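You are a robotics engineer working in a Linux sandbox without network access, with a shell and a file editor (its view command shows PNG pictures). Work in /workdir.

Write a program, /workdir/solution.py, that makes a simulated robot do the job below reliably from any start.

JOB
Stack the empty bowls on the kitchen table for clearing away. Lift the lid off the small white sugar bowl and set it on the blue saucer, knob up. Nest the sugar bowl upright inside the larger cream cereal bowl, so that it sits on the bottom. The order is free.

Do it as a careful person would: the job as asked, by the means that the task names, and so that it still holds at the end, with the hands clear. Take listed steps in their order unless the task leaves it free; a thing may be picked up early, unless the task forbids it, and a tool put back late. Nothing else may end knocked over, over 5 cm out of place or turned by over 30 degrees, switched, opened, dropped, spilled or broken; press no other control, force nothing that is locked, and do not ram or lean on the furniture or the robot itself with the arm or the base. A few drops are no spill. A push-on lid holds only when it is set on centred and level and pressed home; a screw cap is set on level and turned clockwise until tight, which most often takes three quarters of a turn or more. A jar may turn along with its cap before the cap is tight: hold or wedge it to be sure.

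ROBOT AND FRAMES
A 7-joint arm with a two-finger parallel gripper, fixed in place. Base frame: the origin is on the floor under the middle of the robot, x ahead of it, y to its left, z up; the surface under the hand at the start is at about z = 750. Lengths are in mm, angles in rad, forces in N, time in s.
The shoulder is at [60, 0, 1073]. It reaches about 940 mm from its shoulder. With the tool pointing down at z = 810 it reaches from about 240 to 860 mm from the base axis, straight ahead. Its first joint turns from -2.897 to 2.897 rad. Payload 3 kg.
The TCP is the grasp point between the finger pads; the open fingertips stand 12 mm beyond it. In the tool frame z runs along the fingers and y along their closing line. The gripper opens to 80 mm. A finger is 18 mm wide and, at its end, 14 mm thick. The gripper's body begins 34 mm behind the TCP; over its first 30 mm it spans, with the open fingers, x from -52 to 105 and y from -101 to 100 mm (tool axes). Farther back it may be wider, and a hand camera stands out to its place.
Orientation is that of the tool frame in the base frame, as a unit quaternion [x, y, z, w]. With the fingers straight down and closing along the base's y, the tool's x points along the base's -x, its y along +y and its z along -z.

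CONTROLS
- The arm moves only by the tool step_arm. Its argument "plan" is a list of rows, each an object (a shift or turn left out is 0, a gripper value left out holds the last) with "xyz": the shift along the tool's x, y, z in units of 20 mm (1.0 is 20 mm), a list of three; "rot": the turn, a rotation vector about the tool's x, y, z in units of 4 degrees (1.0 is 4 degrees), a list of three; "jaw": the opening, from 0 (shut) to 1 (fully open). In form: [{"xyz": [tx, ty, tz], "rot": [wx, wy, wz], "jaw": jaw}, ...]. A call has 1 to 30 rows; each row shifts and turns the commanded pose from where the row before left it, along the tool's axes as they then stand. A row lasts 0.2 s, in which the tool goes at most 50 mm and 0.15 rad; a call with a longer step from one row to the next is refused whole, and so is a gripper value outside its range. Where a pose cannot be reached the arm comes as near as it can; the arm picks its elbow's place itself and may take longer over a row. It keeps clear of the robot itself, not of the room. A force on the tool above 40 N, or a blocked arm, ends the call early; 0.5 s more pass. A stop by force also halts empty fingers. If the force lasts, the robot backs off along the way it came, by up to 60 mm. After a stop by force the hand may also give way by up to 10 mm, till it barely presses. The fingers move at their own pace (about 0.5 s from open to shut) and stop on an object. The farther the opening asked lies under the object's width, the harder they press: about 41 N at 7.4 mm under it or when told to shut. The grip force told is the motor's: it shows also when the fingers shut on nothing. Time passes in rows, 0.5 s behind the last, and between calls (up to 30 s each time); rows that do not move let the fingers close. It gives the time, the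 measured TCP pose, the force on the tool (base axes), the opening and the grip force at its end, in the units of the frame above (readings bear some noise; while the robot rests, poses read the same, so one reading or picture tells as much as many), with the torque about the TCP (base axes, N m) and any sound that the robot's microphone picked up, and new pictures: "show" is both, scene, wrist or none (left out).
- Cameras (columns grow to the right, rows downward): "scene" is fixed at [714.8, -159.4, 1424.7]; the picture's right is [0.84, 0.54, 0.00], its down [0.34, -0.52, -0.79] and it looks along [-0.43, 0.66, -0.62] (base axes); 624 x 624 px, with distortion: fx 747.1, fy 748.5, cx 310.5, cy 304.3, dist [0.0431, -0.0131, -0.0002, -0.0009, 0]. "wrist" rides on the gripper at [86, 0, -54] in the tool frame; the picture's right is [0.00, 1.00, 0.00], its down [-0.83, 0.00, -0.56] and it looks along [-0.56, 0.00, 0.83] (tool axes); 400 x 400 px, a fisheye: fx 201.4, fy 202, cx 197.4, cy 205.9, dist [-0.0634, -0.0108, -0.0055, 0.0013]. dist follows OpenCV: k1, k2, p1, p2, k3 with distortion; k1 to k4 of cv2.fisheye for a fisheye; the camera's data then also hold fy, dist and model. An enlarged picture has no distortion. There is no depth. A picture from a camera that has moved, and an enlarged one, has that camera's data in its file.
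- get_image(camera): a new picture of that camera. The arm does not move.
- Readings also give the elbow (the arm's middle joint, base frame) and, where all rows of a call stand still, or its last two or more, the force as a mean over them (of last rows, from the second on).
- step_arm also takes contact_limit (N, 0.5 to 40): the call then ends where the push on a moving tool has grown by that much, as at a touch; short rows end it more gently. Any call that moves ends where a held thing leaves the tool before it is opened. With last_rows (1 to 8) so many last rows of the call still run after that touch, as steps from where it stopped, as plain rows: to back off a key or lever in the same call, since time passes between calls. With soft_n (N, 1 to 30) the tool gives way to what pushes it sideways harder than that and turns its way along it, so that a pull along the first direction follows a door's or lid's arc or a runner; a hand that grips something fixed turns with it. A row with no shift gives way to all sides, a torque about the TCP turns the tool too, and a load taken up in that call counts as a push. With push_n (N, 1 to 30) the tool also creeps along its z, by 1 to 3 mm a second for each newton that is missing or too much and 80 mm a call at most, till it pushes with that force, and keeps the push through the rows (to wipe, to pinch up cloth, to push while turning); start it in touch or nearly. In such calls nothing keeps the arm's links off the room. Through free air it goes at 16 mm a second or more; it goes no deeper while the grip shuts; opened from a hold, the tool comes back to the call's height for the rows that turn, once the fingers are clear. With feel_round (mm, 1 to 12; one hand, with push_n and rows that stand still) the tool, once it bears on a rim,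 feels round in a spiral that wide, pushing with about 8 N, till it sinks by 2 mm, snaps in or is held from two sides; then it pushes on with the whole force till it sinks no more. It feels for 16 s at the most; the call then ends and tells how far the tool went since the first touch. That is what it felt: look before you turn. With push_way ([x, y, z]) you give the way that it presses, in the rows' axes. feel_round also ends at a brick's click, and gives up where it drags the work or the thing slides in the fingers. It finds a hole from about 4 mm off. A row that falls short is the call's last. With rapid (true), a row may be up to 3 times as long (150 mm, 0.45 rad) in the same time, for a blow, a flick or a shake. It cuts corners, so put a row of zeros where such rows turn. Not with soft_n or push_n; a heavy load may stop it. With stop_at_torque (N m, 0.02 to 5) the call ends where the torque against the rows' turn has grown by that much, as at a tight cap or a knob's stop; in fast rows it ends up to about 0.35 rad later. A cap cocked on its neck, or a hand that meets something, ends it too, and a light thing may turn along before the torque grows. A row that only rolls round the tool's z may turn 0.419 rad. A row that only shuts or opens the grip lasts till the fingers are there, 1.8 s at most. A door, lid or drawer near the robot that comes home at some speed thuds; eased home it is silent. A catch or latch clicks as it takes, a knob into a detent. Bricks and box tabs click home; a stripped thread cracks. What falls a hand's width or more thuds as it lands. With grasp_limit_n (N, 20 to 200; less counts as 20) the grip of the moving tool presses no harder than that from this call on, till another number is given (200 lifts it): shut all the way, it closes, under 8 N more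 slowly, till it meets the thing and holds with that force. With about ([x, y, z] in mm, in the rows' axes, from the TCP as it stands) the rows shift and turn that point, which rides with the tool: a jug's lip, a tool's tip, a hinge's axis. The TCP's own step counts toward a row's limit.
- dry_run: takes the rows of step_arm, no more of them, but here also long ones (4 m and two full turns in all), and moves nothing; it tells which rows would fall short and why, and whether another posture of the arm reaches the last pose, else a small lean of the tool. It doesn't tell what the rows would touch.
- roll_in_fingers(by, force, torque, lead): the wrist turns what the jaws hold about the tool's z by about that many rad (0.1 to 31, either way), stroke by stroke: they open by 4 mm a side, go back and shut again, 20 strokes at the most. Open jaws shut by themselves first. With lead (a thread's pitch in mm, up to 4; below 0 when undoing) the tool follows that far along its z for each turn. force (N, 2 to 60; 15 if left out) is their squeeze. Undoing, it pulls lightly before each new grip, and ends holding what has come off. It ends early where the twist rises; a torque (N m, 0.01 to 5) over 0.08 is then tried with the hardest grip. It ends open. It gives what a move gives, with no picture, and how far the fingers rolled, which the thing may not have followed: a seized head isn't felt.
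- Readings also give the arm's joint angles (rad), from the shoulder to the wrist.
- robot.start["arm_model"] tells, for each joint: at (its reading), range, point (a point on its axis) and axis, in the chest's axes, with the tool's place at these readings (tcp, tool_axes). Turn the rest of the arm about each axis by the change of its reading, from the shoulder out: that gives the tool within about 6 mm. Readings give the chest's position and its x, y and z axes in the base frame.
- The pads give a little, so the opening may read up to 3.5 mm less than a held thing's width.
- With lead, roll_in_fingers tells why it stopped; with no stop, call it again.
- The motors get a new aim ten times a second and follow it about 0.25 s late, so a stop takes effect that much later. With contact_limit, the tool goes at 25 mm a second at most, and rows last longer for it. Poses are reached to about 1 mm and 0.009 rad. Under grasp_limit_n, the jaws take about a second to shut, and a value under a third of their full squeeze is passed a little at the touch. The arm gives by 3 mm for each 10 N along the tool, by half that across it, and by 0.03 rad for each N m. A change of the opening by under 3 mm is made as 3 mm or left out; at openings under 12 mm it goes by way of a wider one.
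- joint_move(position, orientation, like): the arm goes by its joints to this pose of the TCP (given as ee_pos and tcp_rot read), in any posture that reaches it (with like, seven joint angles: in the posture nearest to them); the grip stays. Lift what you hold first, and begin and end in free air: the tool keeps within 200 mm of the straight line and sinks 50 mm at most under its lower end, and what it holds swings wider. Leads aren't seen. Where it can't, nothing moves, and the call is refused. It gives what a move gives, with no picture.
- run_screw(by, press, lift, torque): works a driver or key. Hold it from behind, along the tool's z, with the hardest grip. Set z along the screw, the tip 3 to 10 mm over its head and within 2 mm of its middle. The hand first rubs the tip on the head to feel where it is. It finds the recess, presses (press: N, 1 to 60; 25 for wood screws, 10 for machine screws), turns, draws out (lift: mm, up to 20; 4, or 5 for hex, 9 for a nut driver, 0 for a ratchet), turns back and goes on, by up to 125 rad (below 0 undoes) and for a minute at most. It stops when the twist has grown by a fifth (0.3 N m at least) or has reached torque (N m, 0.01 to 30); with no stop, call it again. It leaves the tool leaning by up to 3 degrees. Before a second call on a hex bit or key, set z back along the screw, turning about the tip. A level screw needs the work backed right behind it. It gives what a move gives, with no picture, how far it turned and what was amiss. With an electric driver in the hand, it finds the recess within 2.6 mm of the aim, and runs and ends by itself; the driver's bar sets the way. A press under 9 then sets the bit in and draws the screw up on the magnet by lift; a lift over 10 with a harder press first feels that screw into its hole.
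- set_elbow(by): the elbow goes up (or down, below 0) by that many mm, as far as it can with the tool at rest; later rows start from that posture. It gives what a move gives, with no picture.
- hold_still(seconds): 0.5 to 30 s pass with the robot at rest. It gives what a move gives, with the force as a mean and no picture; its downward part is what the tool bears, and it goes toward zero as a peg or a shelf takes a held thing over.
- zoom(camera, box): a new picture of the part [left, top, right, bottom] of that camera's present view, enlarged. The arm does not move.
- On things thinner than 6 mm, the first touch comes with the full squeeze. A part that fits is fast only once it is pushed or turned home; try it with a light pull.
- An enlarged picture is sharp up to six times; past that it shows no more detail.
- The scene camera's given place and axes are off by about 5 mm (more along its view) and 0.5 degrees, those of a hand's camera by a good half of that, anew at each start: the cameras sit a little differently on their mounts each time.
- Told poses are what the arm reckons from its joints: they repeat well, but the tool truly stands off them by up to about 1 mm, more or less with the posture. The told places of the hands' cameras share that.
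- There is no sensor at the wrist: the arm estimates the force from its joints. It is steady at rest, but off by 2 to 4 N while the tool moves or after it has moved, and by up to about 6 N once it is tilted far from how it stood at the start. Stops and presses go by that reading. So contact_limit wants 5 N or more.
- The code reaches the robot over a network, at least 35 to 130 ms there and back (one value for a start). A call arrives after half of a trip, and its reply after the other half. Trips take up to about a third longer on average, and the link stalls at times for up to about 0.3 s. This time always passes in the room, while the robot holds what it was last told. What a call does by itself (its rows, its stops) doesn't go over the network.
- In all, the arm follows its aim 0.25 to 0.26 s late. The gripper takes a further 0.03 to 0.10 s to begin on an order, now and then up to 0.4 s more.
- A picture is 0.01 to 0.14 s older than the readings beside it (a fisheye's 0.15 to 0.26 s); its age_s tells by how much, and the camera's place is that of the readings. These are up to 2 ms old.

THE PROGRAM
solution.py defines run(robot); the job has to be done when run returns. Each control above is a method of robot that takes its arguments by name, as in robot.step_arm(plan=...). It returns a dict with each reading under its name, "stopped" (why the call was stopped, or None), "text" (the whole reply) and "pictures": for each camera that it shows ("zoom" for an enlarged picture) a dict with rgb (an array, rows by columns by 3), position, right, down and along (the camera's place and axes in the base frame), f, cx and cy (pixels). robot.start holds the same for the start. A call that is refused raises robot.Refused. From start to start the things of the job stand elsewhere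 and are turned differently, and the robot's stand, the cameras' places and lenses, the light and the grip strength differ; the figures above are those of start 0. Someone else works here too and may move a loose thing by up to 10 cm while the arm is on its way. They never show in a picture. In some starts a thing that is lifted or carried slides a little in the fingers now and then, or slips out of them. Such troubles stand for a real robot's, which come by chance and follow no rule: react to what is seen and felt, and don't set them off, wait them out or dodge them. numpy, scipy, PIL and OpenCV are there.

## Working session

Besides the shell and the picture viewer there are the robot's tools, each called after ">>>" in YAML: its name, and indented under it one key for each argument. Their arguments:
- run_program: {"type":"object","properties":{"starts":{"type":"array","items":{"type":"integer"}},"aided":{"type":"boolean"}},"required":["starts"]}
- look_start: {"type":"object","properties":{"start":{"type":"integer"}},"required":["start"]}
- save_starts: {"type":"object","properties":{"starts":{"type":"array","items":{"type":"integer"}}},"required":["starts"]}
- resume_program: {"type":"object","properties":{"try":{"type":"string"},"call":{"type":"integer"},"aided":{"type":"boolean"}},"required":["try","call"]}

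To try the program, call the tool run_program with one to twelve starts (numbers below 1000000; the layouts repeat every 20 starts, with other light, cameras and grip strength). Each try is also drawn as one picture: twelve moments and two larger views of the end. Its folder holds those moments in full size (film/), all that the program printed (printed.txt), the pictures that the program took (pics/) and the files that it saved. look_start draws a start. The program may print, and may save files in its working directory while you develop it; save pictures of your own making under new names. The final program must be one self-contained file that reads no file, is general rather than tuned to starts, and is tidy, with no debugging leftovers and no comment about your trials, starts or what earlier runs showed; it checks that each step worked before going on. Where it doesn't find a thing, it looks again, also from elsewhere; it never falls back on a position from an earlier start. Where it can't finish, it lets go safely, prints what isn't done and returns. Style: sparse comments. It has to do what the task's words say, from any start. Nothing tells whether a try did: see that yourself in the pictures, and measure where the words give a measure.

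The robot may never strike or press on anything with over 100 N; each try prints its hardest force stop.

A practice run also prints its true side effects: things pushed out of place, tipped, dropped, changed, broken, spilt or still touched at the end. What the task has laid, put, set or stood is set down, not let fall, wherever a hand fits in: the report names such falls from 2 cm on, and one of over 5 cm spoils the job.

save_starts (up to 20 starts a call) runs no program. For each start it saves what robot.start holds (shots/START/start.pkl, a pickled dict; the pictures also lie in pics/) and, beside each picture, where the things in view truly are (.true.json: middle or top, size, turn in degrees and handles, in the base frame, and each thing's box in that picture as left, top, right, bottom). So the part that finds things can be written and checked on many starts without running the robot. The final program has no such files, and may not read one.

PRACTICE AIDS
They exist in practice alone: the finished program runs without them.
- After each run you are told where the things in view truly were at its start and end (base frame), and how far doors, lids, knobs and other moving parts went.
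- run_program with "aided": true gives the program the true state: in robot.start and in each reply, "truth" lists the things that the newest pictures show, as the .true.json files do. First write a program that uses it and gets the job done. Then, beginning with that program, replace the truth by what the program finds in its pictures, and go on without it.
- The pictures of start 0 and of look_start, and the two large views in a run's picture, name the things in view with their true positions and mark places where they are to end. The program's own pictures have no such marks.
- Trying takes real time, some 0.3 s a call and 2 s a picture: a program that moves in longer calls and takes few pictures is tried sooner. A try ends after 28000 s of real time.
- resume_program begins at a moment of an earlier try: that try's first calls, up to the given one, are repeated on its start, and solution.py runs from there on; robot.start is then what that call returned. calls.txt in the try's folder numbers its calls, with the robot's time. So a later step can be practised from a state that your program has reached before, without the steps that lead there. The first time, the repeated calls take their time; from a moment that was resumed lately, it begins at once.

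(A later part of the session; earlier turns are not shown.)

```bash
mkdir -p /workdir/dev; cd /workdir; cat > dev/base.py <<'EOF'
import numpy as np, cv2, pickle, json, time
from scipy.spatial.transform import Rotation as Rot

def frame(yaw, lean=0.0, lean_dir=None):
    c, s = np.cos(yaw), np.sin(yaw)
    R = np.array([[-c, -s, 0], [-s, c, 0], [0, 0, -1.0]])
    if lean:
        d = yaw if lean_dir is None else lean_dir
        R = Rot.from_rotvec(lean * np.array([np.sin(d), -np.cos(d), 0])).as_matrix() @ R
    return R

def rows_to(p0, R0, p1, R1, step=40, turn=0.12):
    w = Rot.from_matrix(R0.T @ R1).as_rotvec()
    n = int(max(1, np.ceil(np.linalg.norm(p1 - p0) / step), np.ceil(np.linalg.norm(w) / turn)))
    rows = []
    for i in range(n):
        R = R0 @ Rot.from_rotvec(w * i / n).as_matrix()
        rows.append({"xyz": (R.T @ (p1 - p0) / n / 20).tolist(), "rot": (np.degrees(w) / n / 4).tolist()})
    return rows

class Arm:
    def __init__(s, robot):
        s.r = robot; s.last = robot.start; s.log = []
    @property
    def p(s): return np.array(s.last['ee_pos'], float)
    @property
    def R(s): return Rot.from_quat(s.last['tcp_rot']).as_matrix()
    def go(s, p, R=None, step=40, jaw=None, **kw):
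        p = np.array(p, float); R = s.R if R is None else R
        rows = rows_to(s.p, s.R, p, R, step)
        if jaw is not None: rows[0]['jaw'] = jaw
        for i in range(0, len(rows), 30):
            s.last = s.r.step_arm(plan=rows[i:i+30], **kw)
        print('go', np.round(p,1), '->', s.last['ee_pos'], 'err', np.round(s.p - p, 1), 'rot', np.round(Rot.from_matrix(s.R @ R.T).as_rotvec(), 3), s.last['stopped'], 'F', s.last['force'], 'w', s.last['gripper_width'], 't', s.last['time'])
        return s.last
    def jaw(s, mm, **kw):
        s.last = s.r.step_arm(plan=[{'jaw': mm / 80}], **kw)
        print('jaw', mm, s.last['gripper_width'], s.last['finger_force'], s.last['force'], s.last['moment'], s.last['ee_pos'], s.last['stopped'])
    def keep(s, tag, r):
        s.log.append(dict(tag=tag, pics=r['pictures'], truth=r.get('truth'), p=s.p, R=s.R, w=s.last['gripper_width']))
    def look(s, tag, cam='wrist'):
        r = s.r.get_image(camera=cam); s.keep(tag, r); return r
    def zoom(s, tag, cam, box):
        r = s.r.zoom(camera=cam, box=[int(b) for b in box]); s.keep(tag, r); return r
    def save(s):
        pickle.dump(s.log, open('log.pkl', 'wb'))

def truth(r, name):
    t = r['truth']
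    t = t['things'] if isinstance(t, dict) else t
    for x in t:
        if x['name'] == name and 'centre' in x: return x
EOF
cat dev/base.py > solution.py; cat >> solution.py <<'EOF'

def run(robot):
    a = Arm(robot)
    print(robot.start['truth'])
    sb = np.array(truth(robot.start, 'sugar bowl')['centre'])
    sa = np.array(truth(robot.start, 'saucer')['centre'])
    cb = np.array(truth(robot.start, 'cereal bowl')['centre'])
    r = a.zoom('sb', 'scene', [415, 225, 519, 329]); print(r['text']); print({k: v for k, v in r['pictures']['zoom'].items() if k != 'rgb'}, r['pictures']['zoom']['rgb'].shape)
    yaw = np.pi / 4
    d = np.array([np.cos(yaw), np.sin(yaw), 0])
    a.go([*sb[:2] - 120 * d[:2], 980], frame(yaw)); print(a.last['text'])
    r = a.look('w1'); print(r['text'])
    a.go([*sb[:2], 900], frame(yaw)); a.look('w2')
    r = a.zoom('w2z', 'wrist', [140, 130, 260, 250]); print(r['text']); print({k: v for k, v in r['pictures']['zoom'].items() if k != 'rgb'}, r['pictures']['zoom']['rgb'].shape)
    a.go([*sb[:2], 865], frame(yaw)); a.look('w3')
    a.zoom('w3z', 'wrist', [120, 130, 280, 290])
    a.look('s3', 'scene')
    print(robot.dry_run(plan=rows_to(a.p, a.R, a.p + 100 * d, a.R, 10))['text'])
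    a.go([*sb[:2], 838], frame(yaw), jaw=0.5, step=10); a.look('w4')
    a.jaw(0); a.look('w5')
    a.zoom('s5', 'scene', [415, 225, 519, 329])
    a.go([*sb[:2], 900], frame(yaw), step=10); a.look('w6')
    a.zoom('s6', 'scene', [400, 190, 540, 330])
    a.go([*sa[:2], 900], frame(yaw)); a.look('w7')
    a.go([*sa[:2], 810], frame(yaw), step=20); a.look('w8')
    a.go([*sa[:2], 780], frame(yaw), step=3, contact_limit=5); print(a.last['text']); a.look('w9')
    a.jaw(40); a.look('w10')
    a.go([*sa[:2], 880], frame(yaw), step=20); a.look('w11')
    a.look('s11', 'scene')
    a.zoom('s11z', 'scene', [415, 225, 519, 329])
    a.go([*sb[:2], 900], frame(yaw), jaw=1); a.look('w12')
    a.zoom('w12z', 'wrist', [120, 130, 280, 290])
    a.go([*sb[:2] - 80 * d[:2], 850], frame(yaw)); a.look('w13')
    a.zoom('w13z', 'wrist', [120, 170, 280, 330])
    a.go([*sb[:2] - 80 * d[:2], 900], frame(yaw))
    a.go([*cb[:2], 900], frame(yaw)); a.look('w14')
    a.save()
EOF
```

```text
(no output)
```

>>> run_program:
  starts: [0]
  aided: true

```text
start 0: the program ran to its end; ended at 30 s after 40 calls; force stops 0; side effects: none; picture: runs/002_start0/film.png
truly, at the start (base frame, mm): sugar bowl lid middle [431.0, 686.0, 826.0], turned -15.0 degrees; saucer middle [379.0, 434.0, 760.0], turned 71.0 degrees; sugar bowl middle [431.0, 686.0, 782.0], turned -15.0 degrees; cereal bowl top [540.0, 282.0, 758.0], turned 127.0 degrees; cereal bowl middle [540.0, 282.0, 784.0], turned 127.0 degrees; teaspoon middle [580.0, 128.0, 757.0], turned 45.0 degrees
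truly, at the end (base frame, mm): sugar bowl lid middle [378.0, 434.0, 774.0], turned -15.0 degrees; saucer middle [379.0, 434.0, 760.0], turned 71.0 degrees; sugar bowl middle [431.0, 686.0, 782.0], turned -15.0 degrees; cereal bowl top [540.0, 282.0, 758.0], turned 127.0 degrees; cereal bowl middle [540.0, 282.0, 784.0], turned 127.0 degrees; teaspoon middle [580.0, 128.0, 757.0], turned 45.0 degrees; bread roll middle [661.0, 433.0, 778.0]; tumbler middle [754.0, 260.0, 796.0], turned -45.0 degrees; bread tray middle [616.0, 482.0, 770.0], turned -45.0 degrees; bread roll middle [567.0, 529.0, 776.0]; water bottle middle [827.0, 375.0, 856.0], turned -45.0 degrees; dish cloth middle [735.0, -73.0, 751.0], its own corners [[513.0, -70.0, 751.0], [725.0, -286.0, 751.0], [946.0, -77.0, 751.0], [733.0, 139.0, 751.0]], 100% lying open
56.0, 'age_s': 0.223} (400, 400, 3)
go [431. 686. 865.] -> [430.4, 686.1, 865.6] err [-0.6  0.1  0.6] rot [ 0.002 -0.004 -0.004] None F [0.4, 0.0, 1.5] w 79.9 t 7.0
would fall short: row 4, 5, 6, 7, 8, 9, 10 (row 4: the arm is stretched; short by 10.0 mm and 0.0 rad; no clear posture reaches the last pose from here)
go [431. 686. 838.] -> [432.3, 686.0, 837.7] err [ 1.3  0.  -0.3] rot [-0.002  0.004  0.005] None F [-0.9, -0.3, 1.8] w 40.0 t 9.3
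jaw 0 18.7 40.8 [-0.2, -0.5, 4.0] [-0.23, -0.06, -0.14] [432.1, 686.1, 838.4] None
go [431. 686. 900.] -> [431.2, 685.9, 899.0] err [ 0.2 -0.1 -1. ] rot [-0.002  0.004 -0.004] None F [-1.6, 0.4, 0.5] w 18.7 t 12.7
go [379. 434. 900.] -> [378.1, 433.4, 897.9] err [-0.9 -0.6 -2.1] rot [ 0.009  0.004 -0.004] None F [-0.4, -0.8, 2.0] w 18.7 t 15.1
go [379. 434. 810.] -> [379.6, 434.2, 809.8] err [ 0.6  0.2 -0.2] rot [ 0.003 -0.003  0.005] None F [-0.1, -1.1, 0.5] w 18.7 t 16.9
go [379. 434. 780.] -> [379.1, 433.9, 786.8] err [ 0.1 -0.1  6.8] rot [-0.005 -0.004  0.005] stopped in row 10: the force on the tool changed by as much as was asked; the commanded pose now lies on the row's line, as far along as the tool got F [0.3, -0.9, 2.4] w 18.7 t 19.5
time: 19.5
ee_pos: [379.1, 433.9, 786.8]
tcp_rot: [-0.385, 0.923, -0.003, 0.001]
force: [0.3, -0.9, 2.4]
moment: [-0.11, 0.11, -0.07]
gripper_width: 18.7
finger_force: 41.9
joint angles: [0.658, 0.51, 0.25, 2.231, -0.309, 0.433, 0.368]
elbow: [224.8, 152.9, 1310.0]
joints allow a turn about the tool's z of: [2.618, -4.538]
chest position: [0.1, 0.0, 1072.8]
chest axes: [[1.0, 0.0, 0.0], [0.0, 1.0, 0.0], [0.0, 0.0, 1.0]]
stopped in row 10: the force on the tool changed by as much as was asked; the commanded pose now lies on the row's line, as far along as the tool got
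jaw 40 39.8 0.1 [0.9, -0.5, 0.8] [-0.02, 0.04, 0.01] [379.1, 433.9, 786.8] None
go [379. 434. 880.] -> [379.5, 433.4, 879.5] err [ 0.5 -0.6 -0.5] rot [0. 0. 0.] None F [0.4, -2.2, 0.1] w 39.8 t 22.3
go [431. 686. 900.] -> [430.9, 685.9, 900.4] err [-0.1 -0.1  0.4] rot [-0.004 -0.002  0.   ] None F [-1.2, 0.9, 2.7] w 79.7 t 24.6
go [374.4 629.4 850. ] -> [373.8, 629.3, 849.8] err [-0.6 -0.1 -0.2] rot [0.008 0.001 0.   ] None F [0.6, 0.1, 1.2] w 79.7 t 26.1
go [374.4 629.4 900. ] -> [374.4, 630.1, 899.6] err [-0.   0.7 -0.4] rot [-0.002 -0.001  0.   ] None F [0.1, -1.7, 1.5] w 79.7 t 27.3
go [540. 282. 900.] -> [540.5, 282.6, 900.7] err [0.5 0.6 0.7] rot [-0.     0.006  0.003] None F [-1.0, -0.1, 0.5] w 79.7 t 29.9
```

```bash
cd /workdir; ls runs/002_start0 runs/002_start0/pics | head -80; head -c 5000 runs/002_start0/printed.txt; cat > dev/mont.py <<'EOF'
import pickle, sys, numpy as np, cv2
def mont(ims, n, size, out, labels=None):
    L=[]
    for i,im in enumerate(ims):
        im=cv2.resize(np.ascontiguousarray(im),(size,size),interpolation=cv2.INTER_CUBIC if im.shape[0]<size else cv2.INTER_AREA)
        if labels: cv2.putText(im,str(labels[i]),(5,20),0,0.6,(0,255,255),2)
        L.append(im)
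    while len(L)%n: L.append(np.zeros_like(L[0]))
    cv2.imwrite(out,np.vstack([np.hstack(L[i:i+n]) for i in range(0,len(L),n)]))
if __name__=='__main__':
    log=pickle.load(open(sys.argv[1],'rb'))
    tags=sys.argv[4].split(',') if len(sys.argv)>4 else None
    sel=[e for e in log if tags is None or e['tag'] in tags]
    mont([list(e['pics'].values())[0]['rgb'][:,:,::-1] for e in sel],int(sys.argv[2]),int(sys.argv[3]),'/tmp/m.png',[e['tag'] for e in sel])
EOF
python3 dev/mont.py runs/002_start0/log.pkl 5 400
```

```text
runs/002_start0:
calls.txt
film
film.png
log.pkl
pics
printed.txt
solution.py

runs/002_start0/pics:
000_scene.json
000_scene.png
000_wrist.json
000_wrist.png
001_zoom.json
001_zoom.png
003_wrist.json
003_wrist.png
006_wrist.json
006_wrist.png
007_zoom.json
007_zoom.png
009_wrist.json
009_wrist.png
010_zoom.json
010_zoom.png
011_scene.json
011_scene.png
014_wrist.json
014_wrist.png
016_wrist.json
016_wrist.png
017_zoom.json
017_zoom.png
020_wrist.json
020_wrist.png
021_zoom.json
021_zoom.png
023_wrist.json
023_wrist.png
025_wrist.json
025_wrist.png
028_wrist.json
028_wrist.png
030_wrist.json
030_wrist.png
032_wrist.json
032_wrist.png
033_scene.json
033_scene.png
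034_zoom.json
034_zoom.png
036_wrist.json
036_wrist.png
037_zoom.json
037_zoom.png
039_wrist.json
039_wrist.png
040_zoom.json
040_zoom.png
044_wrist.json
044_wrist.png
[{'name': 'sugar bowl lid', 'centre': [431.0, 686.0, 826.0], 'size': [78.0, 78.0, 36.0], 'yaw': -15.0, 'tilt': 0, 'foot_top_z': [808.0, 844.0], 'handles': [[431.0, 686.0, 840.0]]}, {'name': 'saucer', 'centre': [379.0, 434.0, 760.0], 'size': [150.0, 148.0, 20.0], 'yaw': 71.0, 'tilt': 0, 'foot_top_z': [750.0, 770.0]}, {'name': 'sugar bowl', 'centre': [431.0, 686.0, 782.0], 'size': [89.0, 89.0, 65.0], 'yaw': -15.0, 'tilt': 0, 'foot_top_z': [750.0, 815.0]}, {'name': 'cereal bowl', 'top': [540.0, 282.0, 758.0], 'size': [54.0, 54.0], 'yaw': 127.0}, {'name': 'cereal bowl', 'centre': [540.0, 282.0, 784.0], 'size': [150.0, 148.0, 68.0], 'yaw': 127.0, 'tilt': 0, 'foot_top_z': [750.0, 818.0]}, {'name': 'teaspoon', 'centre': [580.0, 128.0, 757.0], 'size': [140.0, 29.0, 14.0], 'yaw': 45.0, 'tilt': 0, 'foot_top_z': [750.0, 764.0], 'handles': [[566.0, 114.0, 757.0]]}]
6.02 times; it has an f, cx and cy of its own
{'position': array([ 714.8, -159.4, 1424.7]), 'right': array([0.8401, 0.5424, 0.    ]), 'down': array([ 0.3355, -0.5198, -0.7857]), 'along': array([-0.4261,  0.6601, -0.6187]), 'f': 4496.8, 'cx': -628.2, 'cy': 475.6, 'age_s': 0.094} (624, 624, 3)
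go [346.1 601.1 980. ] -> [347.2, 600.6, 980.8] err [ 1.1 -0.5  0.8] rot [-0.002  0.004 -0.004] None F [-0.4, 0.4, 1.4] w 79.9 t 3.9
time: 3.9
ee_pos: [347.2, 600.6, 980.8]
tcp_rot: [-0.381, 0.925, 0.0, -0.002]
force: [-0.4, 0.4, 1.4]
moment: [-0.35, -0.06, -0.11]
gripper_width: 79.9
finger_force: 0.1
joint angles: [0.798, 0.469, 0.379, 1.691, -0.194, 1.021, 0.461]
elbow: [185.9, 172.9, 1320.1]
joints allow a turn about the tool's z of: [1.745, -4.538]
chest position: [0.1, 0.0, 1072.8]
chest axes: [[1.0, 0.0, 0.0], [0.0, 1.0, 0.0], [0.0, 0.0, 1.0]]
taken
go [431. 686. 900.] -> [430.2, 686.7, 899.5] err [-0.8  0.7 -0.5] rot [-0.002 -0.001  0.005] None F [0.7, -0.9, 1.8] w 79.9 t 5.5
3.02 times; it has an f, cx and cy of its own
{'position': array([369.7, 624.5, 954.7]), 'right': array([-0.7116,  0.7026, -0.0016]), 'down': array([0.5796, 0.5882, 0.5639]), 'along': array([ 0.3972,  0.4004, -0.8258]), 'f': 607.8, 'cx': 190.4, 'cy': 256.0, 'age_s': 0.223} (400, 400, 3)
go [431. 686. 865.] -> [430.4, 686.1, 865.6] err [-0.6  0.1  0.6] rot [ 0.002 -0.004 -0.004] None F [0.4, 0.0, 1.5] w 79.9 t 7.0
would fall short: row 4, 5, 6, 7, 8, 9, 10 (row 4: the arm is stretched; short by 10.0 mm and 0.0 rad; no clear posture reaches the last pose from here)
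go [431. 686. 838.] -> [432.3, 686.0, 837.7] err [ 1.3  0.  -0.3] rot [-0.002  0.004  0.005] None F [-0.9, -0.3, 1.8] w 40.0 t 9.3
jaw 0 18.7 40.8 [-0.2, -0.5, 4.0] [-0.23, -0.06, -0.14] [432.1, 686.1, 838.4] None
go [431. 686. 900.] -> [431.2, 685.9, 899.0] err [ 0.2 -0.1 -1. ] rot [-0.002  0.004 -0.004] None F [-1.6, 0.4, 0.5] w 18.7 t 12.7
go [379. 434. 900.] -> [378.1, 433.4, 897.9] err [-0.9 -0.6 -2.1] rot [ 0.009  0.004 -0.004] None F [-0.4, -0.8, 2.0] w 18.7 t 15.1
go [379. 434. 810.] -> [379.6, 434.2, 809.8] err [ 0.6  0.2 -0.2] rot [ 0.003 -0.003  0.005] None F [-0.1, -1.1, 0.5] w 18.7 t 16.9
go [379. 434. 780.] -> [379.1, 433.9, 786.8] err [ 0.1 -0.1  6.8] rot [-0.005 -0.004  0.005] stopped in row 10: the force on the tool changed by as much as was asked; the commanded pose now lies on the row's line, as far along as the tool got F [0.3, -0.9, 2.4] w 18.7 t 19.5
time: 19.5
ee_pos: [379.1, 433.9, 786.8]
tcp_rot: [-0.385, 0.923, -0.003, 0.001]
force: [0.3, -0.9, 2.4]
moment: [-0.11, 0.11, -0.07]
gripper_width: 18.7
finger_force: 41.9
joint angles: [0.658, 0.51, 0.25, 2.231, -0.309, 0.433, 0.368]
elbow: [224.8, 152.9, 1310.0]
joints allow a turn about the tool's z of: [2.618, -4.538]
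chest position: [0.1, 0.0, 1072.8]
chest axes: [[1.0, 0.0, 0.0], [0.0, 1.0, 0.0], [0.0, 0.0, 1.0]]
stopped in row 10: the force on the tool changed by as much as was asked; the commanded pose now lies on the row's line, as far along as the tool got
jaw 40 39.8 0.1 [0.9, -0.5, 0.8] [-0.02, 0.04, 0.01] [379.1, 433.9, 786.8] None
go [379. 434. 880.] -> [379.5, 433.4, 879.5] err [ 0.5 -0.6 -0.5] rot [0. 0. 0.] None F [0.4, -2.2, 0.1] w 39.8 t 22.3
go [431. 686. 900.] -> [430.9, 685.9, 900.4] err [-0.1 -0.1  0.4] rot [-0.004 -0.002  0.   ] None F [-1.2, 0.9, 2.7] w 79.7 t 24.6
go [374.4 629.4 850. ] -> [373.8, 629.3, 849.8] err [-0.6 -0.1 -0.2] rot [0.008 0.001 0.   ] None F [0.6, 0.1, 1.2] w 79.7 t 26.1
go [374.4 629.4 900. ] -> [374.4, 630.1, 899.6] err [-0.   0.7 -0.4] rot [-0.002 -0.001  0.   ] None F [0.1, -1.7, 1.5] w 79.7 t 27.3
go [540. 282. 900.] -> [540.5, 282.6, 900.7] err [0.5 0.6 0.7] rot [-0.     0.006  0.003] None F [-1.0, -0.1, 0.5] w 79.7 t 29.9
```

View /tmp/m.png

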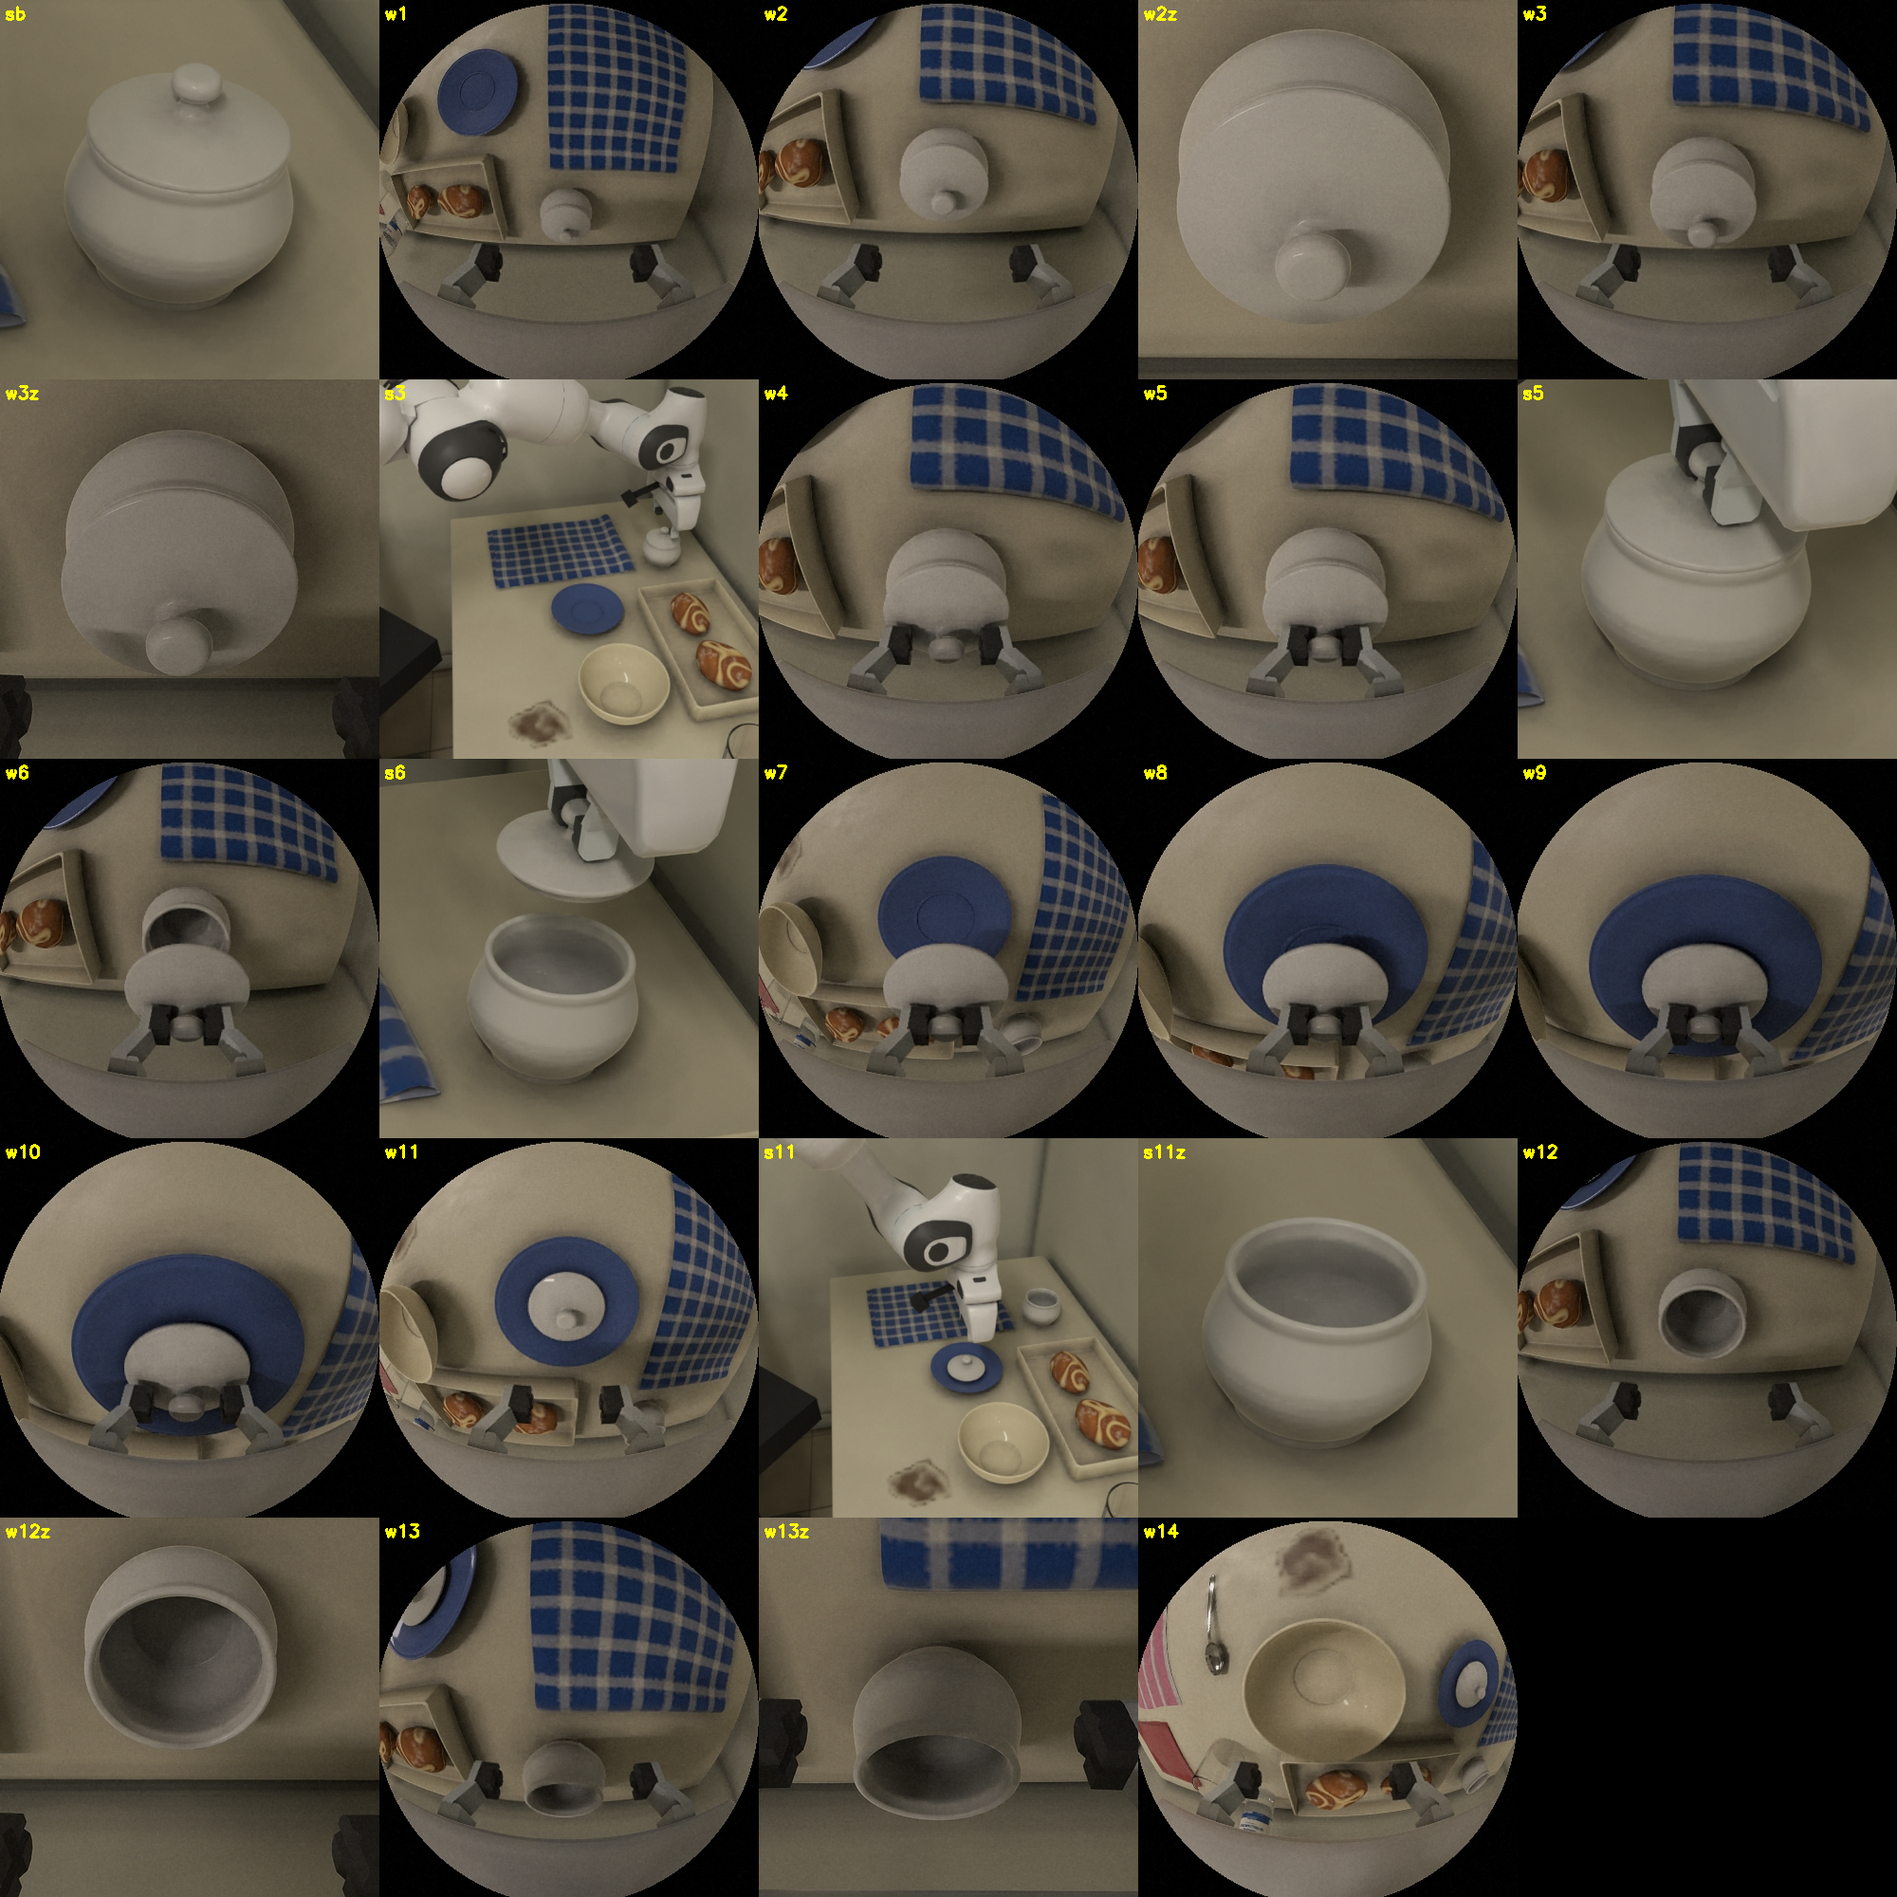

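```bash
cd /workdir; cat > dev/cam.py <<'EOF'
import numpy as np, cv2
class View:
    def __init__(s, pic):
        s.rgb = np.asarray(pic['rgb']); s.pos = np.array(pic['position'], float)
        s.R = np.array([pic['right'], pic['down'], pic['along']], float)
        s.f = np.array([pic['f'], pic.get('fy', pic['f'])]); s.c = np.array([pic['cx'], pic['cy']])
        s.k = np.array(pic.get('dist', np.zeros(5)), float); s.fish = pic.get('model') == 'fisheye'
    def project(s, P):
        q = (np.asarray(P, float) - s.pos) @ s.R.T
        k = s.k
        if s.fish:
            r = np.hypot(q[..., 0], q[..., 1]) + 1e-9
            t = np.arctan2(r, q[..., 2]); t2 = t * t
            m = q[..., :2] * (t * (1 + t2 * (k[0] + t2 * (k[1] + t2 * (k[2] + t2 * k[3])))) / r)[..., None]
        else:
            m = q[..., :2] / np.maximum(q[..., 2:], 1)
            x, y = m[..., 0], m[..., 1]; r2 = x * x + y * y
            g = 1 + r2 * (k[0] + r2 * (k[1] + r2 * k[4]))
            m = np.stack([x * g + 2 * k[2] * x * y + k[3] * (r2 + 2 * x * x), y * g + k[2] * (r2 + 2 * y * y) + 2 * k[3] * x * y], -1)
        return m * s.f + s.c
    def rays(s, uv):
        uv = np.asarray(uv, np.float64).reshape(-1, 1, 2)
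        K = np.array([[s.f[0], 0, s.c[0]], [0, s.f[1], s.c[1]], [0, 0, 1]])
        m = (cv2.fisheye.undistortPoints(uv, K, s.k) if s.fish else cv2.undistortPoints(uv, K, s.k)).reshape(-1, 2)
        d = np.c_[m, np.ones(len(m))] @ s.R
        return d / np.linalg.norm(d, axis=1, keepdims=True)
    def on_plane(s, uv, z):
        d = s.rays(uv); return s.pos + d * ((z - s.pos[2]) / d[:, 2:])
EOF
cat > /tmp/a.py <<'EOF'
import sys; sys.path.insert(0,'dev')
from cam import *; import pickle
log={e['tag']:e for e in pickle.load(open('runs/002_start0/log.pkl','rb'))}
V={k:View(list(e['pics'].values())[0]) for k,e in log.items()}
def enh(im):
    g=im.astype(float); lo,hi=np.percentile(g,1),np.percentile(g,99.9)
    return np.clip((g-lo)/(hi-lo)*255,0,255).astype(np.uint8)[:,:,::-1]
ims=[cv2.resize(enh(V[k].rgb),(936,936),interpolation=cv2.INTER_CUBIC) for k in ['sb','s11z','s6','s5']]
cv2.imwrite('/tmp/m.png',np.vstack([np.hstack(ims[:2]),np.hstack(ims[2:])]))
v=V['w12']
P=v.on_plane([[100,239],[200,245],[300,241]],750); d=np.array([1,1,0])/2**.5
print(P@d-np.array([431,686,0])@d)
EOF
python3 /tmp/a.py
```

```text
[114.53678295 118.91520748 118.69912684]
```

View /tmp/m.png

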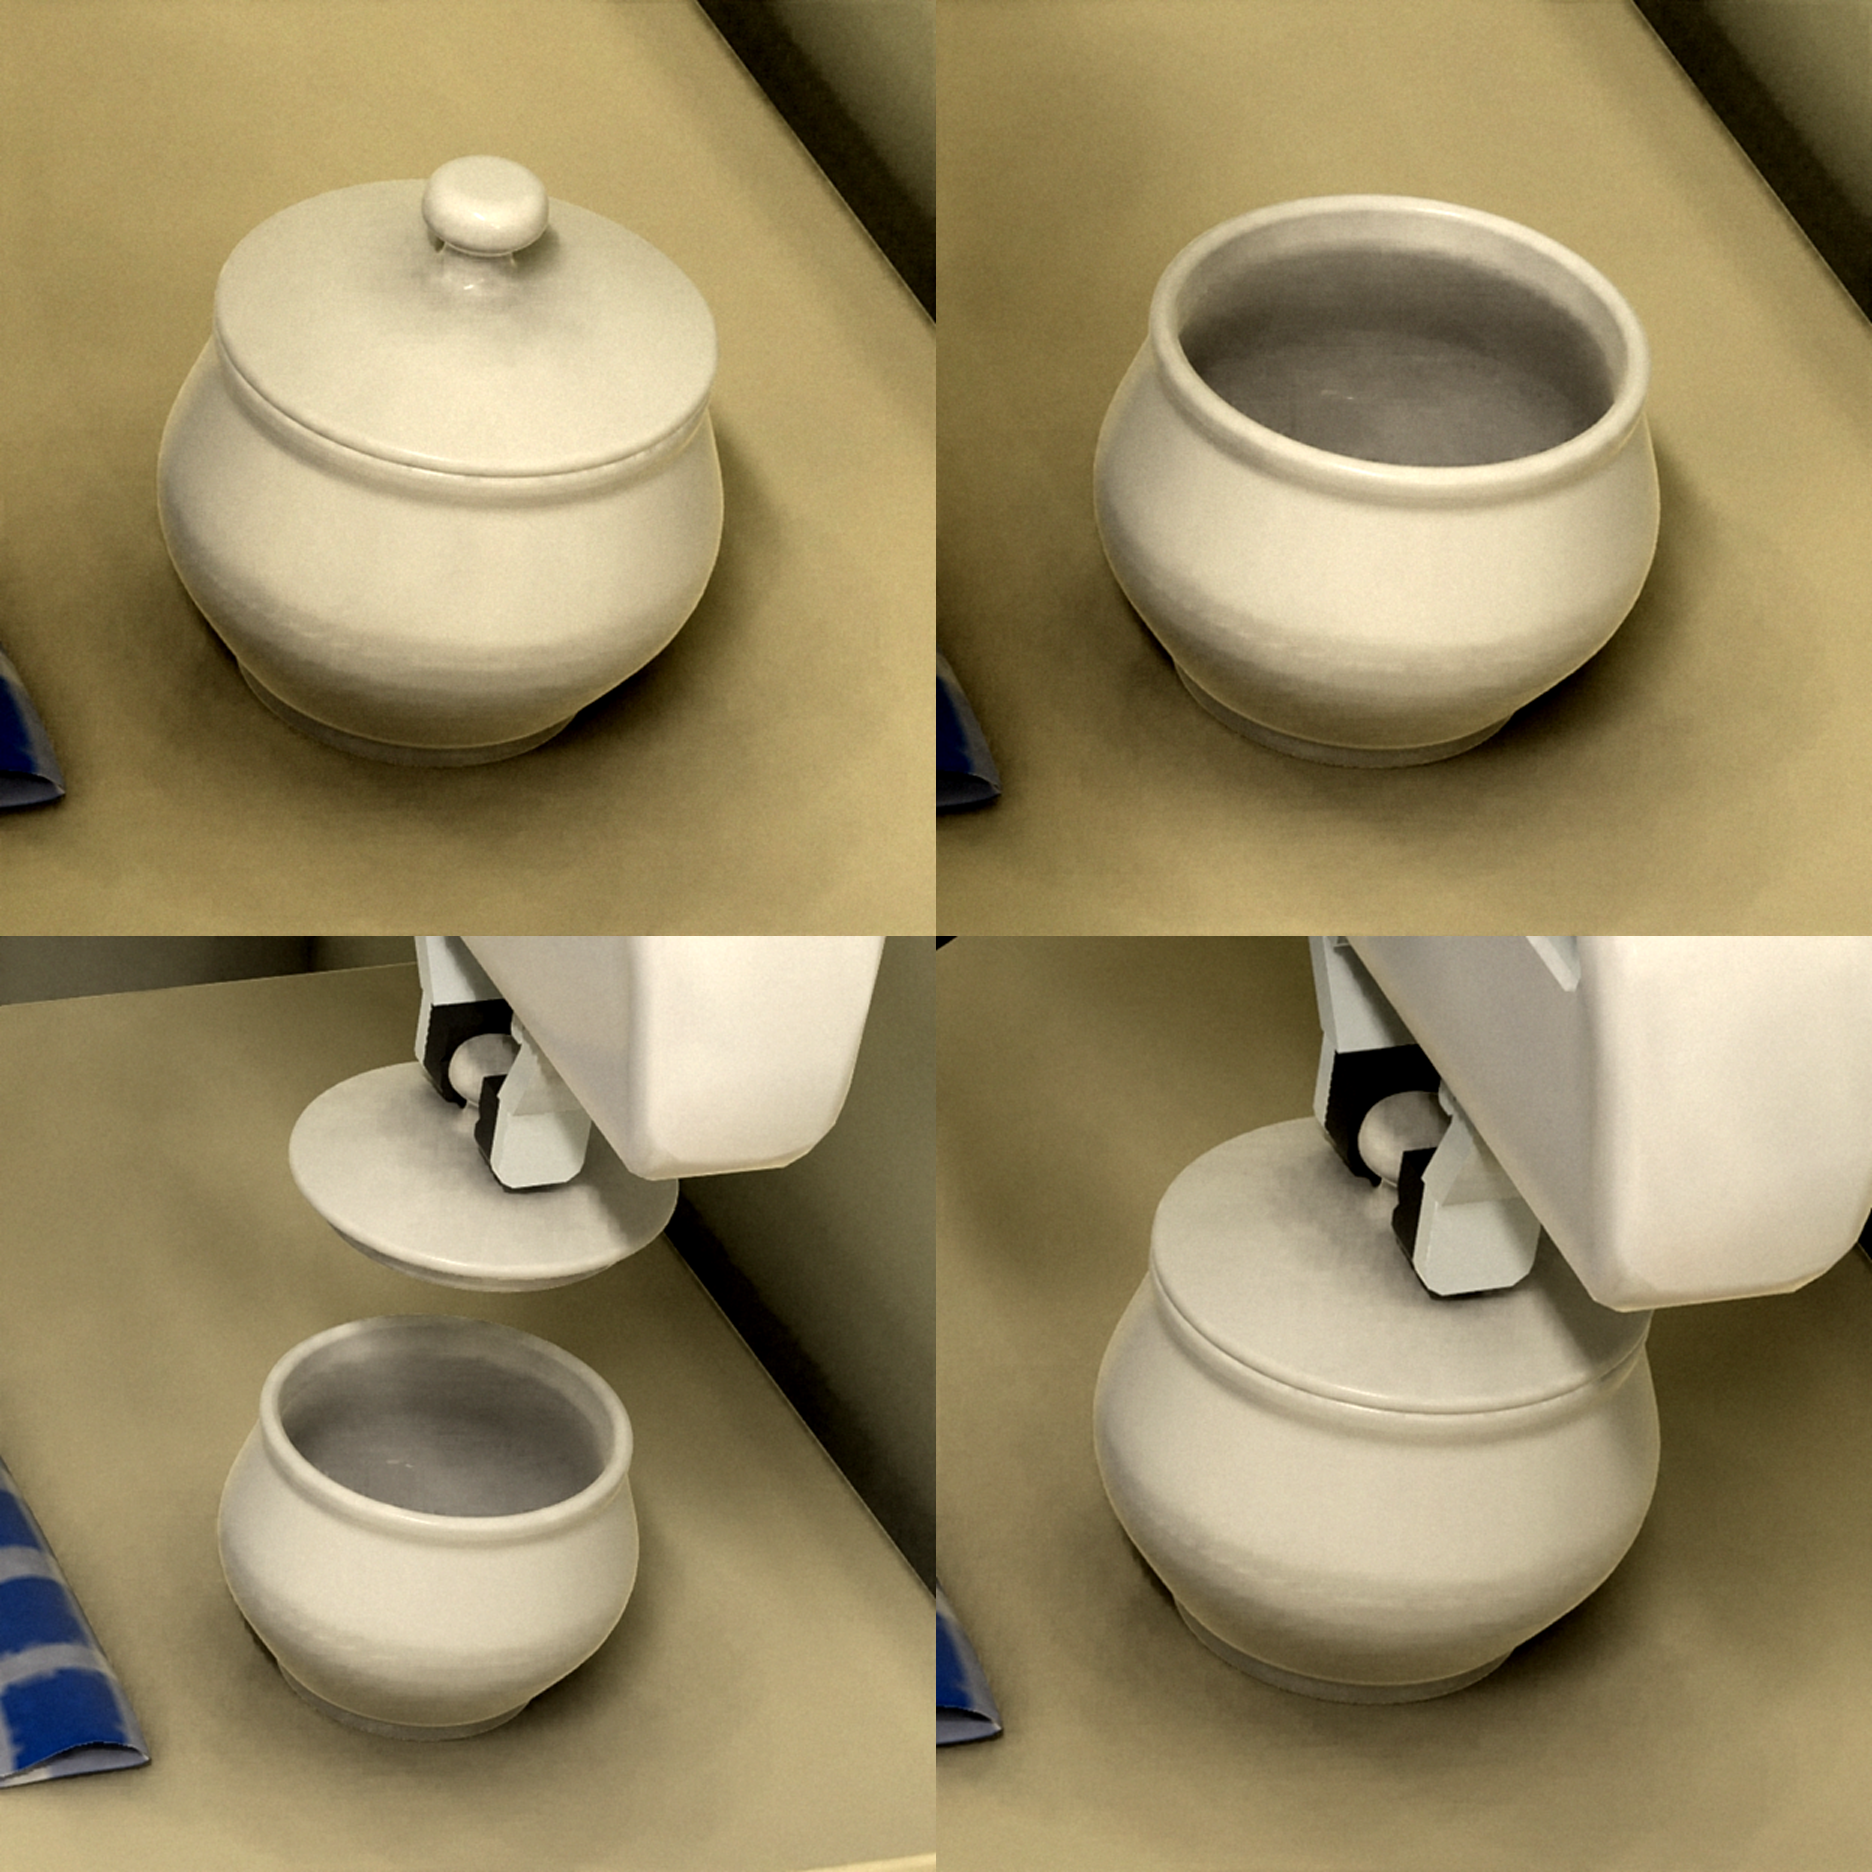

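```bash
cd /workdir; cat dev/base.py > solution.py; cat >> solution.py <<'EOF'

def tr(a, name):
    r = a.r.get_image(camera='wrist'); x = truth(r, name)
    if x is None:
        r = a.r.get_image(camera='scene'); x = truth(r, name)
    return x

def run(robot):
    a = Arm(robot)
    sb = np.array(truth(robot.start, 'sugar bowl')['centre'])
    sa = np.array(truth(robot.start, 'saucer')['centre'])
    yaw = np.arctan2(sb[1], sb[0] - 60)
    d = np.array([np.cos(yaw), np.sin(yaw), 0]); t = np.array([-d[1], d[0], 0])
    R = frame(yaw)
    a.go([*sb[:2], 900], R)
    cp, cR = a.p, a.R
    for i in range(6):
        p1 = np.array([*sb[:2], 900]) - d * 150 * ((i + 1) % 2)
        a.last = robot.step_arm(plan=rows_to(cp, cR, p1, R)); cp, cR = p1, R
        print('cmd', np.round(a.p - p1, 1), np.round(Rot.from_matrix(a.R @ R.T).as_rotvec(), 3))
    for i in range(3):
        a.last = robot.step_arm(plan=[{}]); print('zero', a.last['ee_pos'], a.last['tcp_rot'], a.last['force'])
    a.go([*sb[:2], 900], R)
    a.go([*sb[:2], 838], R, jaw=0.6, step=15)
    a.jaw(0)
    a.go([*sb[:2], 880], R, step=15)
    a.go([*sa[:2], 880], R)
    a.go([*sa[:2], 797], R, step=20)
    a.go([*sa[:2], 780], R, step=3, contact_limit=5)
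    a.jaw(40)
    a.go([*sa[:2], 880], R, step=20)
    for depth, roll, lean in [(12, 0, 0), (20, 0, 0), (20, 10, 0), (20, 20, 0), (26, 14, 0), (20, 10, 22)]:
        x = tr(a, 'sugar bowl'); sb = np.array(x['centre']); print('-----', depth, roll, lean, x)
        G = Rot.from_rotvec(np.radians(roll) * d).as_matrix() @ frame(yaw, np.radians(lean))
        g = np.array([*sb[:2], 815 - depth + 12]) + t * 37.5
        a.go(g + [0, 0, 50], G, jaw=0.4); a.look('pre')
        a.go(g, G, step=10)
        a.jaw(0); print('grip', tr(a, 'sugar bowl'))
        a.go(g + [0, 0, 30], G, step=10); print('up', tr(a, 'sugar bowl')); a.look('up'); a.zoom('z', 'scene', [390, 190, 540, 340])
        a.go(g + [0, 0, 5], G, step=10)
        a.go(g - [0, 0, 8], G, step=3, contact_limit=5); print('down', tr(a, 'sugar bowl'))
        a.jaw(30); print('open', tr(a, 'sugar bowl'))
        a.go(g + [0, 0, 50], G, step=10)
    a.save()
EOF
```

```text
(no output)
```

>>> run_program:
  starts: [0]
  aided: true

```text
start 0: the program ran to its end; ended at 100 s after 115 calls; force stops 0; side effects: none; picture: runs/003_start0/film.png
truly, at the start (base frame, mm): sugar bowl lid middle [431.0, 686.0, 826.0], turned -15.0 degrees; saucer middle [379.0, 434.0, 760.0], turned 71.0 degrees; sugar bowl middle [431.0, 686.0, 782.0], turned -15.0 degrees; cereal bowl top [540.0, 282.0, 758.0], turned 127.0 degrees; cereal bowl middle [540.0, 282.0, 784.0], turned 127.0 degrees; teaspoon middle [580.0, 128.0, 757.0], turned 45.0 degrees
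truly, at the end (base frame, mm): sugar bowl lid middle [379.0, 435.0, 774.0], turned -15.0 degrees; saucer middle [379.0, 434.0, 760.0], turned 71.0 degrees; sugar bowl middle [414.0, 701.0, 782.0], turned -4.0 degrees; cereal bowl top [540.0, 282.0, 758.0], turned 127.0 degrees; tea towel middle [202.0, 586.0, 753.0], its own corners [[3.0, 549.0, 751.0], [7.0, 547.0, 753.0], [11.0, 552.0, 754.0], [15.0, 555.0, 756.0]], 26% lying open; bread roll middle [567.0, 529.0, 776.0]; bread tray middle [616.0, 482.0, 770.0], turned -45.0 degrees; bread roll middle [661.0, 433.0, 778.0]
e force on the tool changed by as much as was asked; the commanded pose now lies on the row's line, as far along as the tool got F [-0.6, 0.0, 1.2] w 5.6 t 85.3
down {'name': 'sugar bowl', 'centre': [416.0, 699.0, 783.0], 'size': [89.0, 89.0, 65.0], 'yaw': -5.0, 'tilt': 1, 'foot_top_z': [749.0, 817.0]}
jaw 30 29.5 0.1 [-0.3, -0.5, 1.5] [-0.24, 0.03, -0.11] [384.3, 715.9, 802.5] None
open {'name': 'sugar bowl', 'centre': [416.0, 699.0, 782.0], 'size': [89.0, 89.0, 65.0], 'yaw': -5.0, 'tilt': 0, 'foot_top_z': [750.0, 815.0]}
go [384.  715.8 851. ] -> [384.0, 715.4, 851.0] err [-0.  -0.4  0. ] rot [ 0.009  0.005 -0.002] None F [-0.7, -0.9, 0.7] w 29.5 t 88.2
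----- 20 10 22 {'name': 'sugar bowl', 'centre': [416.0, 699.0, 782.0], 'size': [89.0, 89.0, 65.0], 'yaw': -5.0, 'tilt': 0, 'foot_top_z': [750.0, 815.0]}
go [383.  716.8 857. ] -> [382.5, 717.1, 857.4] err [-0.5  0.3  0.4] rot [-0.002 -0.006  0.005] None F [-0.1, 0.0, 0.6] w 32.6 t 89.7
go [383.  716.8 807. ] -> [383.6, 716.6, 806.8] err [ 0.6 -0.2 -0.2] rot [ 0.003  0.001 -0.003] None F [0.2, -1.6, 1.3] w 32.6 t 91.6
jaw 0 7.0 41.1 [1.7, -0.4, 4.2] [-0.52, -0.07, 0.08] [383.1, 716.2, 807.5] None
grip {'name': 'sugar bowl', 'centre': [415.0, 700.0, 783.0], 'size': [89.0, 89.0, 65.0], 'yaw': -4.0, 'tilt': 1, 'foot_top_z': [749.0, 816.0]}
go [383.  716.8 837. ] -> [382.6, 716.8, 835.4] err [-0.4 -0.  -1.6] rot [ 0.002  0.005 -0.002] None F [0.2, -0.8, -1.9] w 6.8 t 93.9
up {'name': 'sugar bowl', 'centre': [414.0, 701.0, 810.0], 'size': [89.0, 89.0, 65.0], 'yaw': -4.0, 'tilt': 3, 'foot_top_z': [774.0, 845.0]}
go [383.  716.8 812. ] -> [383.2, 717.2, 811.9] err [ 0.2  0.4 -0.1] rot [-0.004  0.002  0.006] None F [-0.2, 0.8, -0.5] w 6.8 t 95.9
go [383.  716.8 799. ] -> [384.0, 717.0, 809.0] err [ 1.   0.2 10. ] rot [ 0.002 -0.003  0.001] stopped in row 4: the force on the tool changed by as much as was asked; the commanded pose now lies on the row's line, as far along as the tool got F [-0.4, -0.9, 0.8] w 6.8 t 97.2
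down {'name': 'sugar bowl', 'centre': [415.0, 701.0, 784.0], 'size': [89.0, 89.0, 65.0], 'yaw': -4.0, 'tilt': 2, 'foot_top_z': [749.0, 819.0]}
jaw 30 29.9 0.0 [-0.7, -0.6, 1.8] [-0.38, -0.05, -0.02] [383.7, 717.2, 809.1] None
open {'name': 'sugar bowl', 'centre': [414.0, 701.0, 782.0], 'size': [89.0, 89.0, 65.0], 'yaw': -4.0, 'tilt': 0, 'foot_top_z': [750.0, 815.0]}
go [383.  716.8 857. ] -> [382.5, 716.9, 856.8] err [-0.5  0.1 -0.2] rot [-0.001 -0.001 -0.002] None F [-0.8, -0.7, 2.1] w 29.9 t 100.0
```

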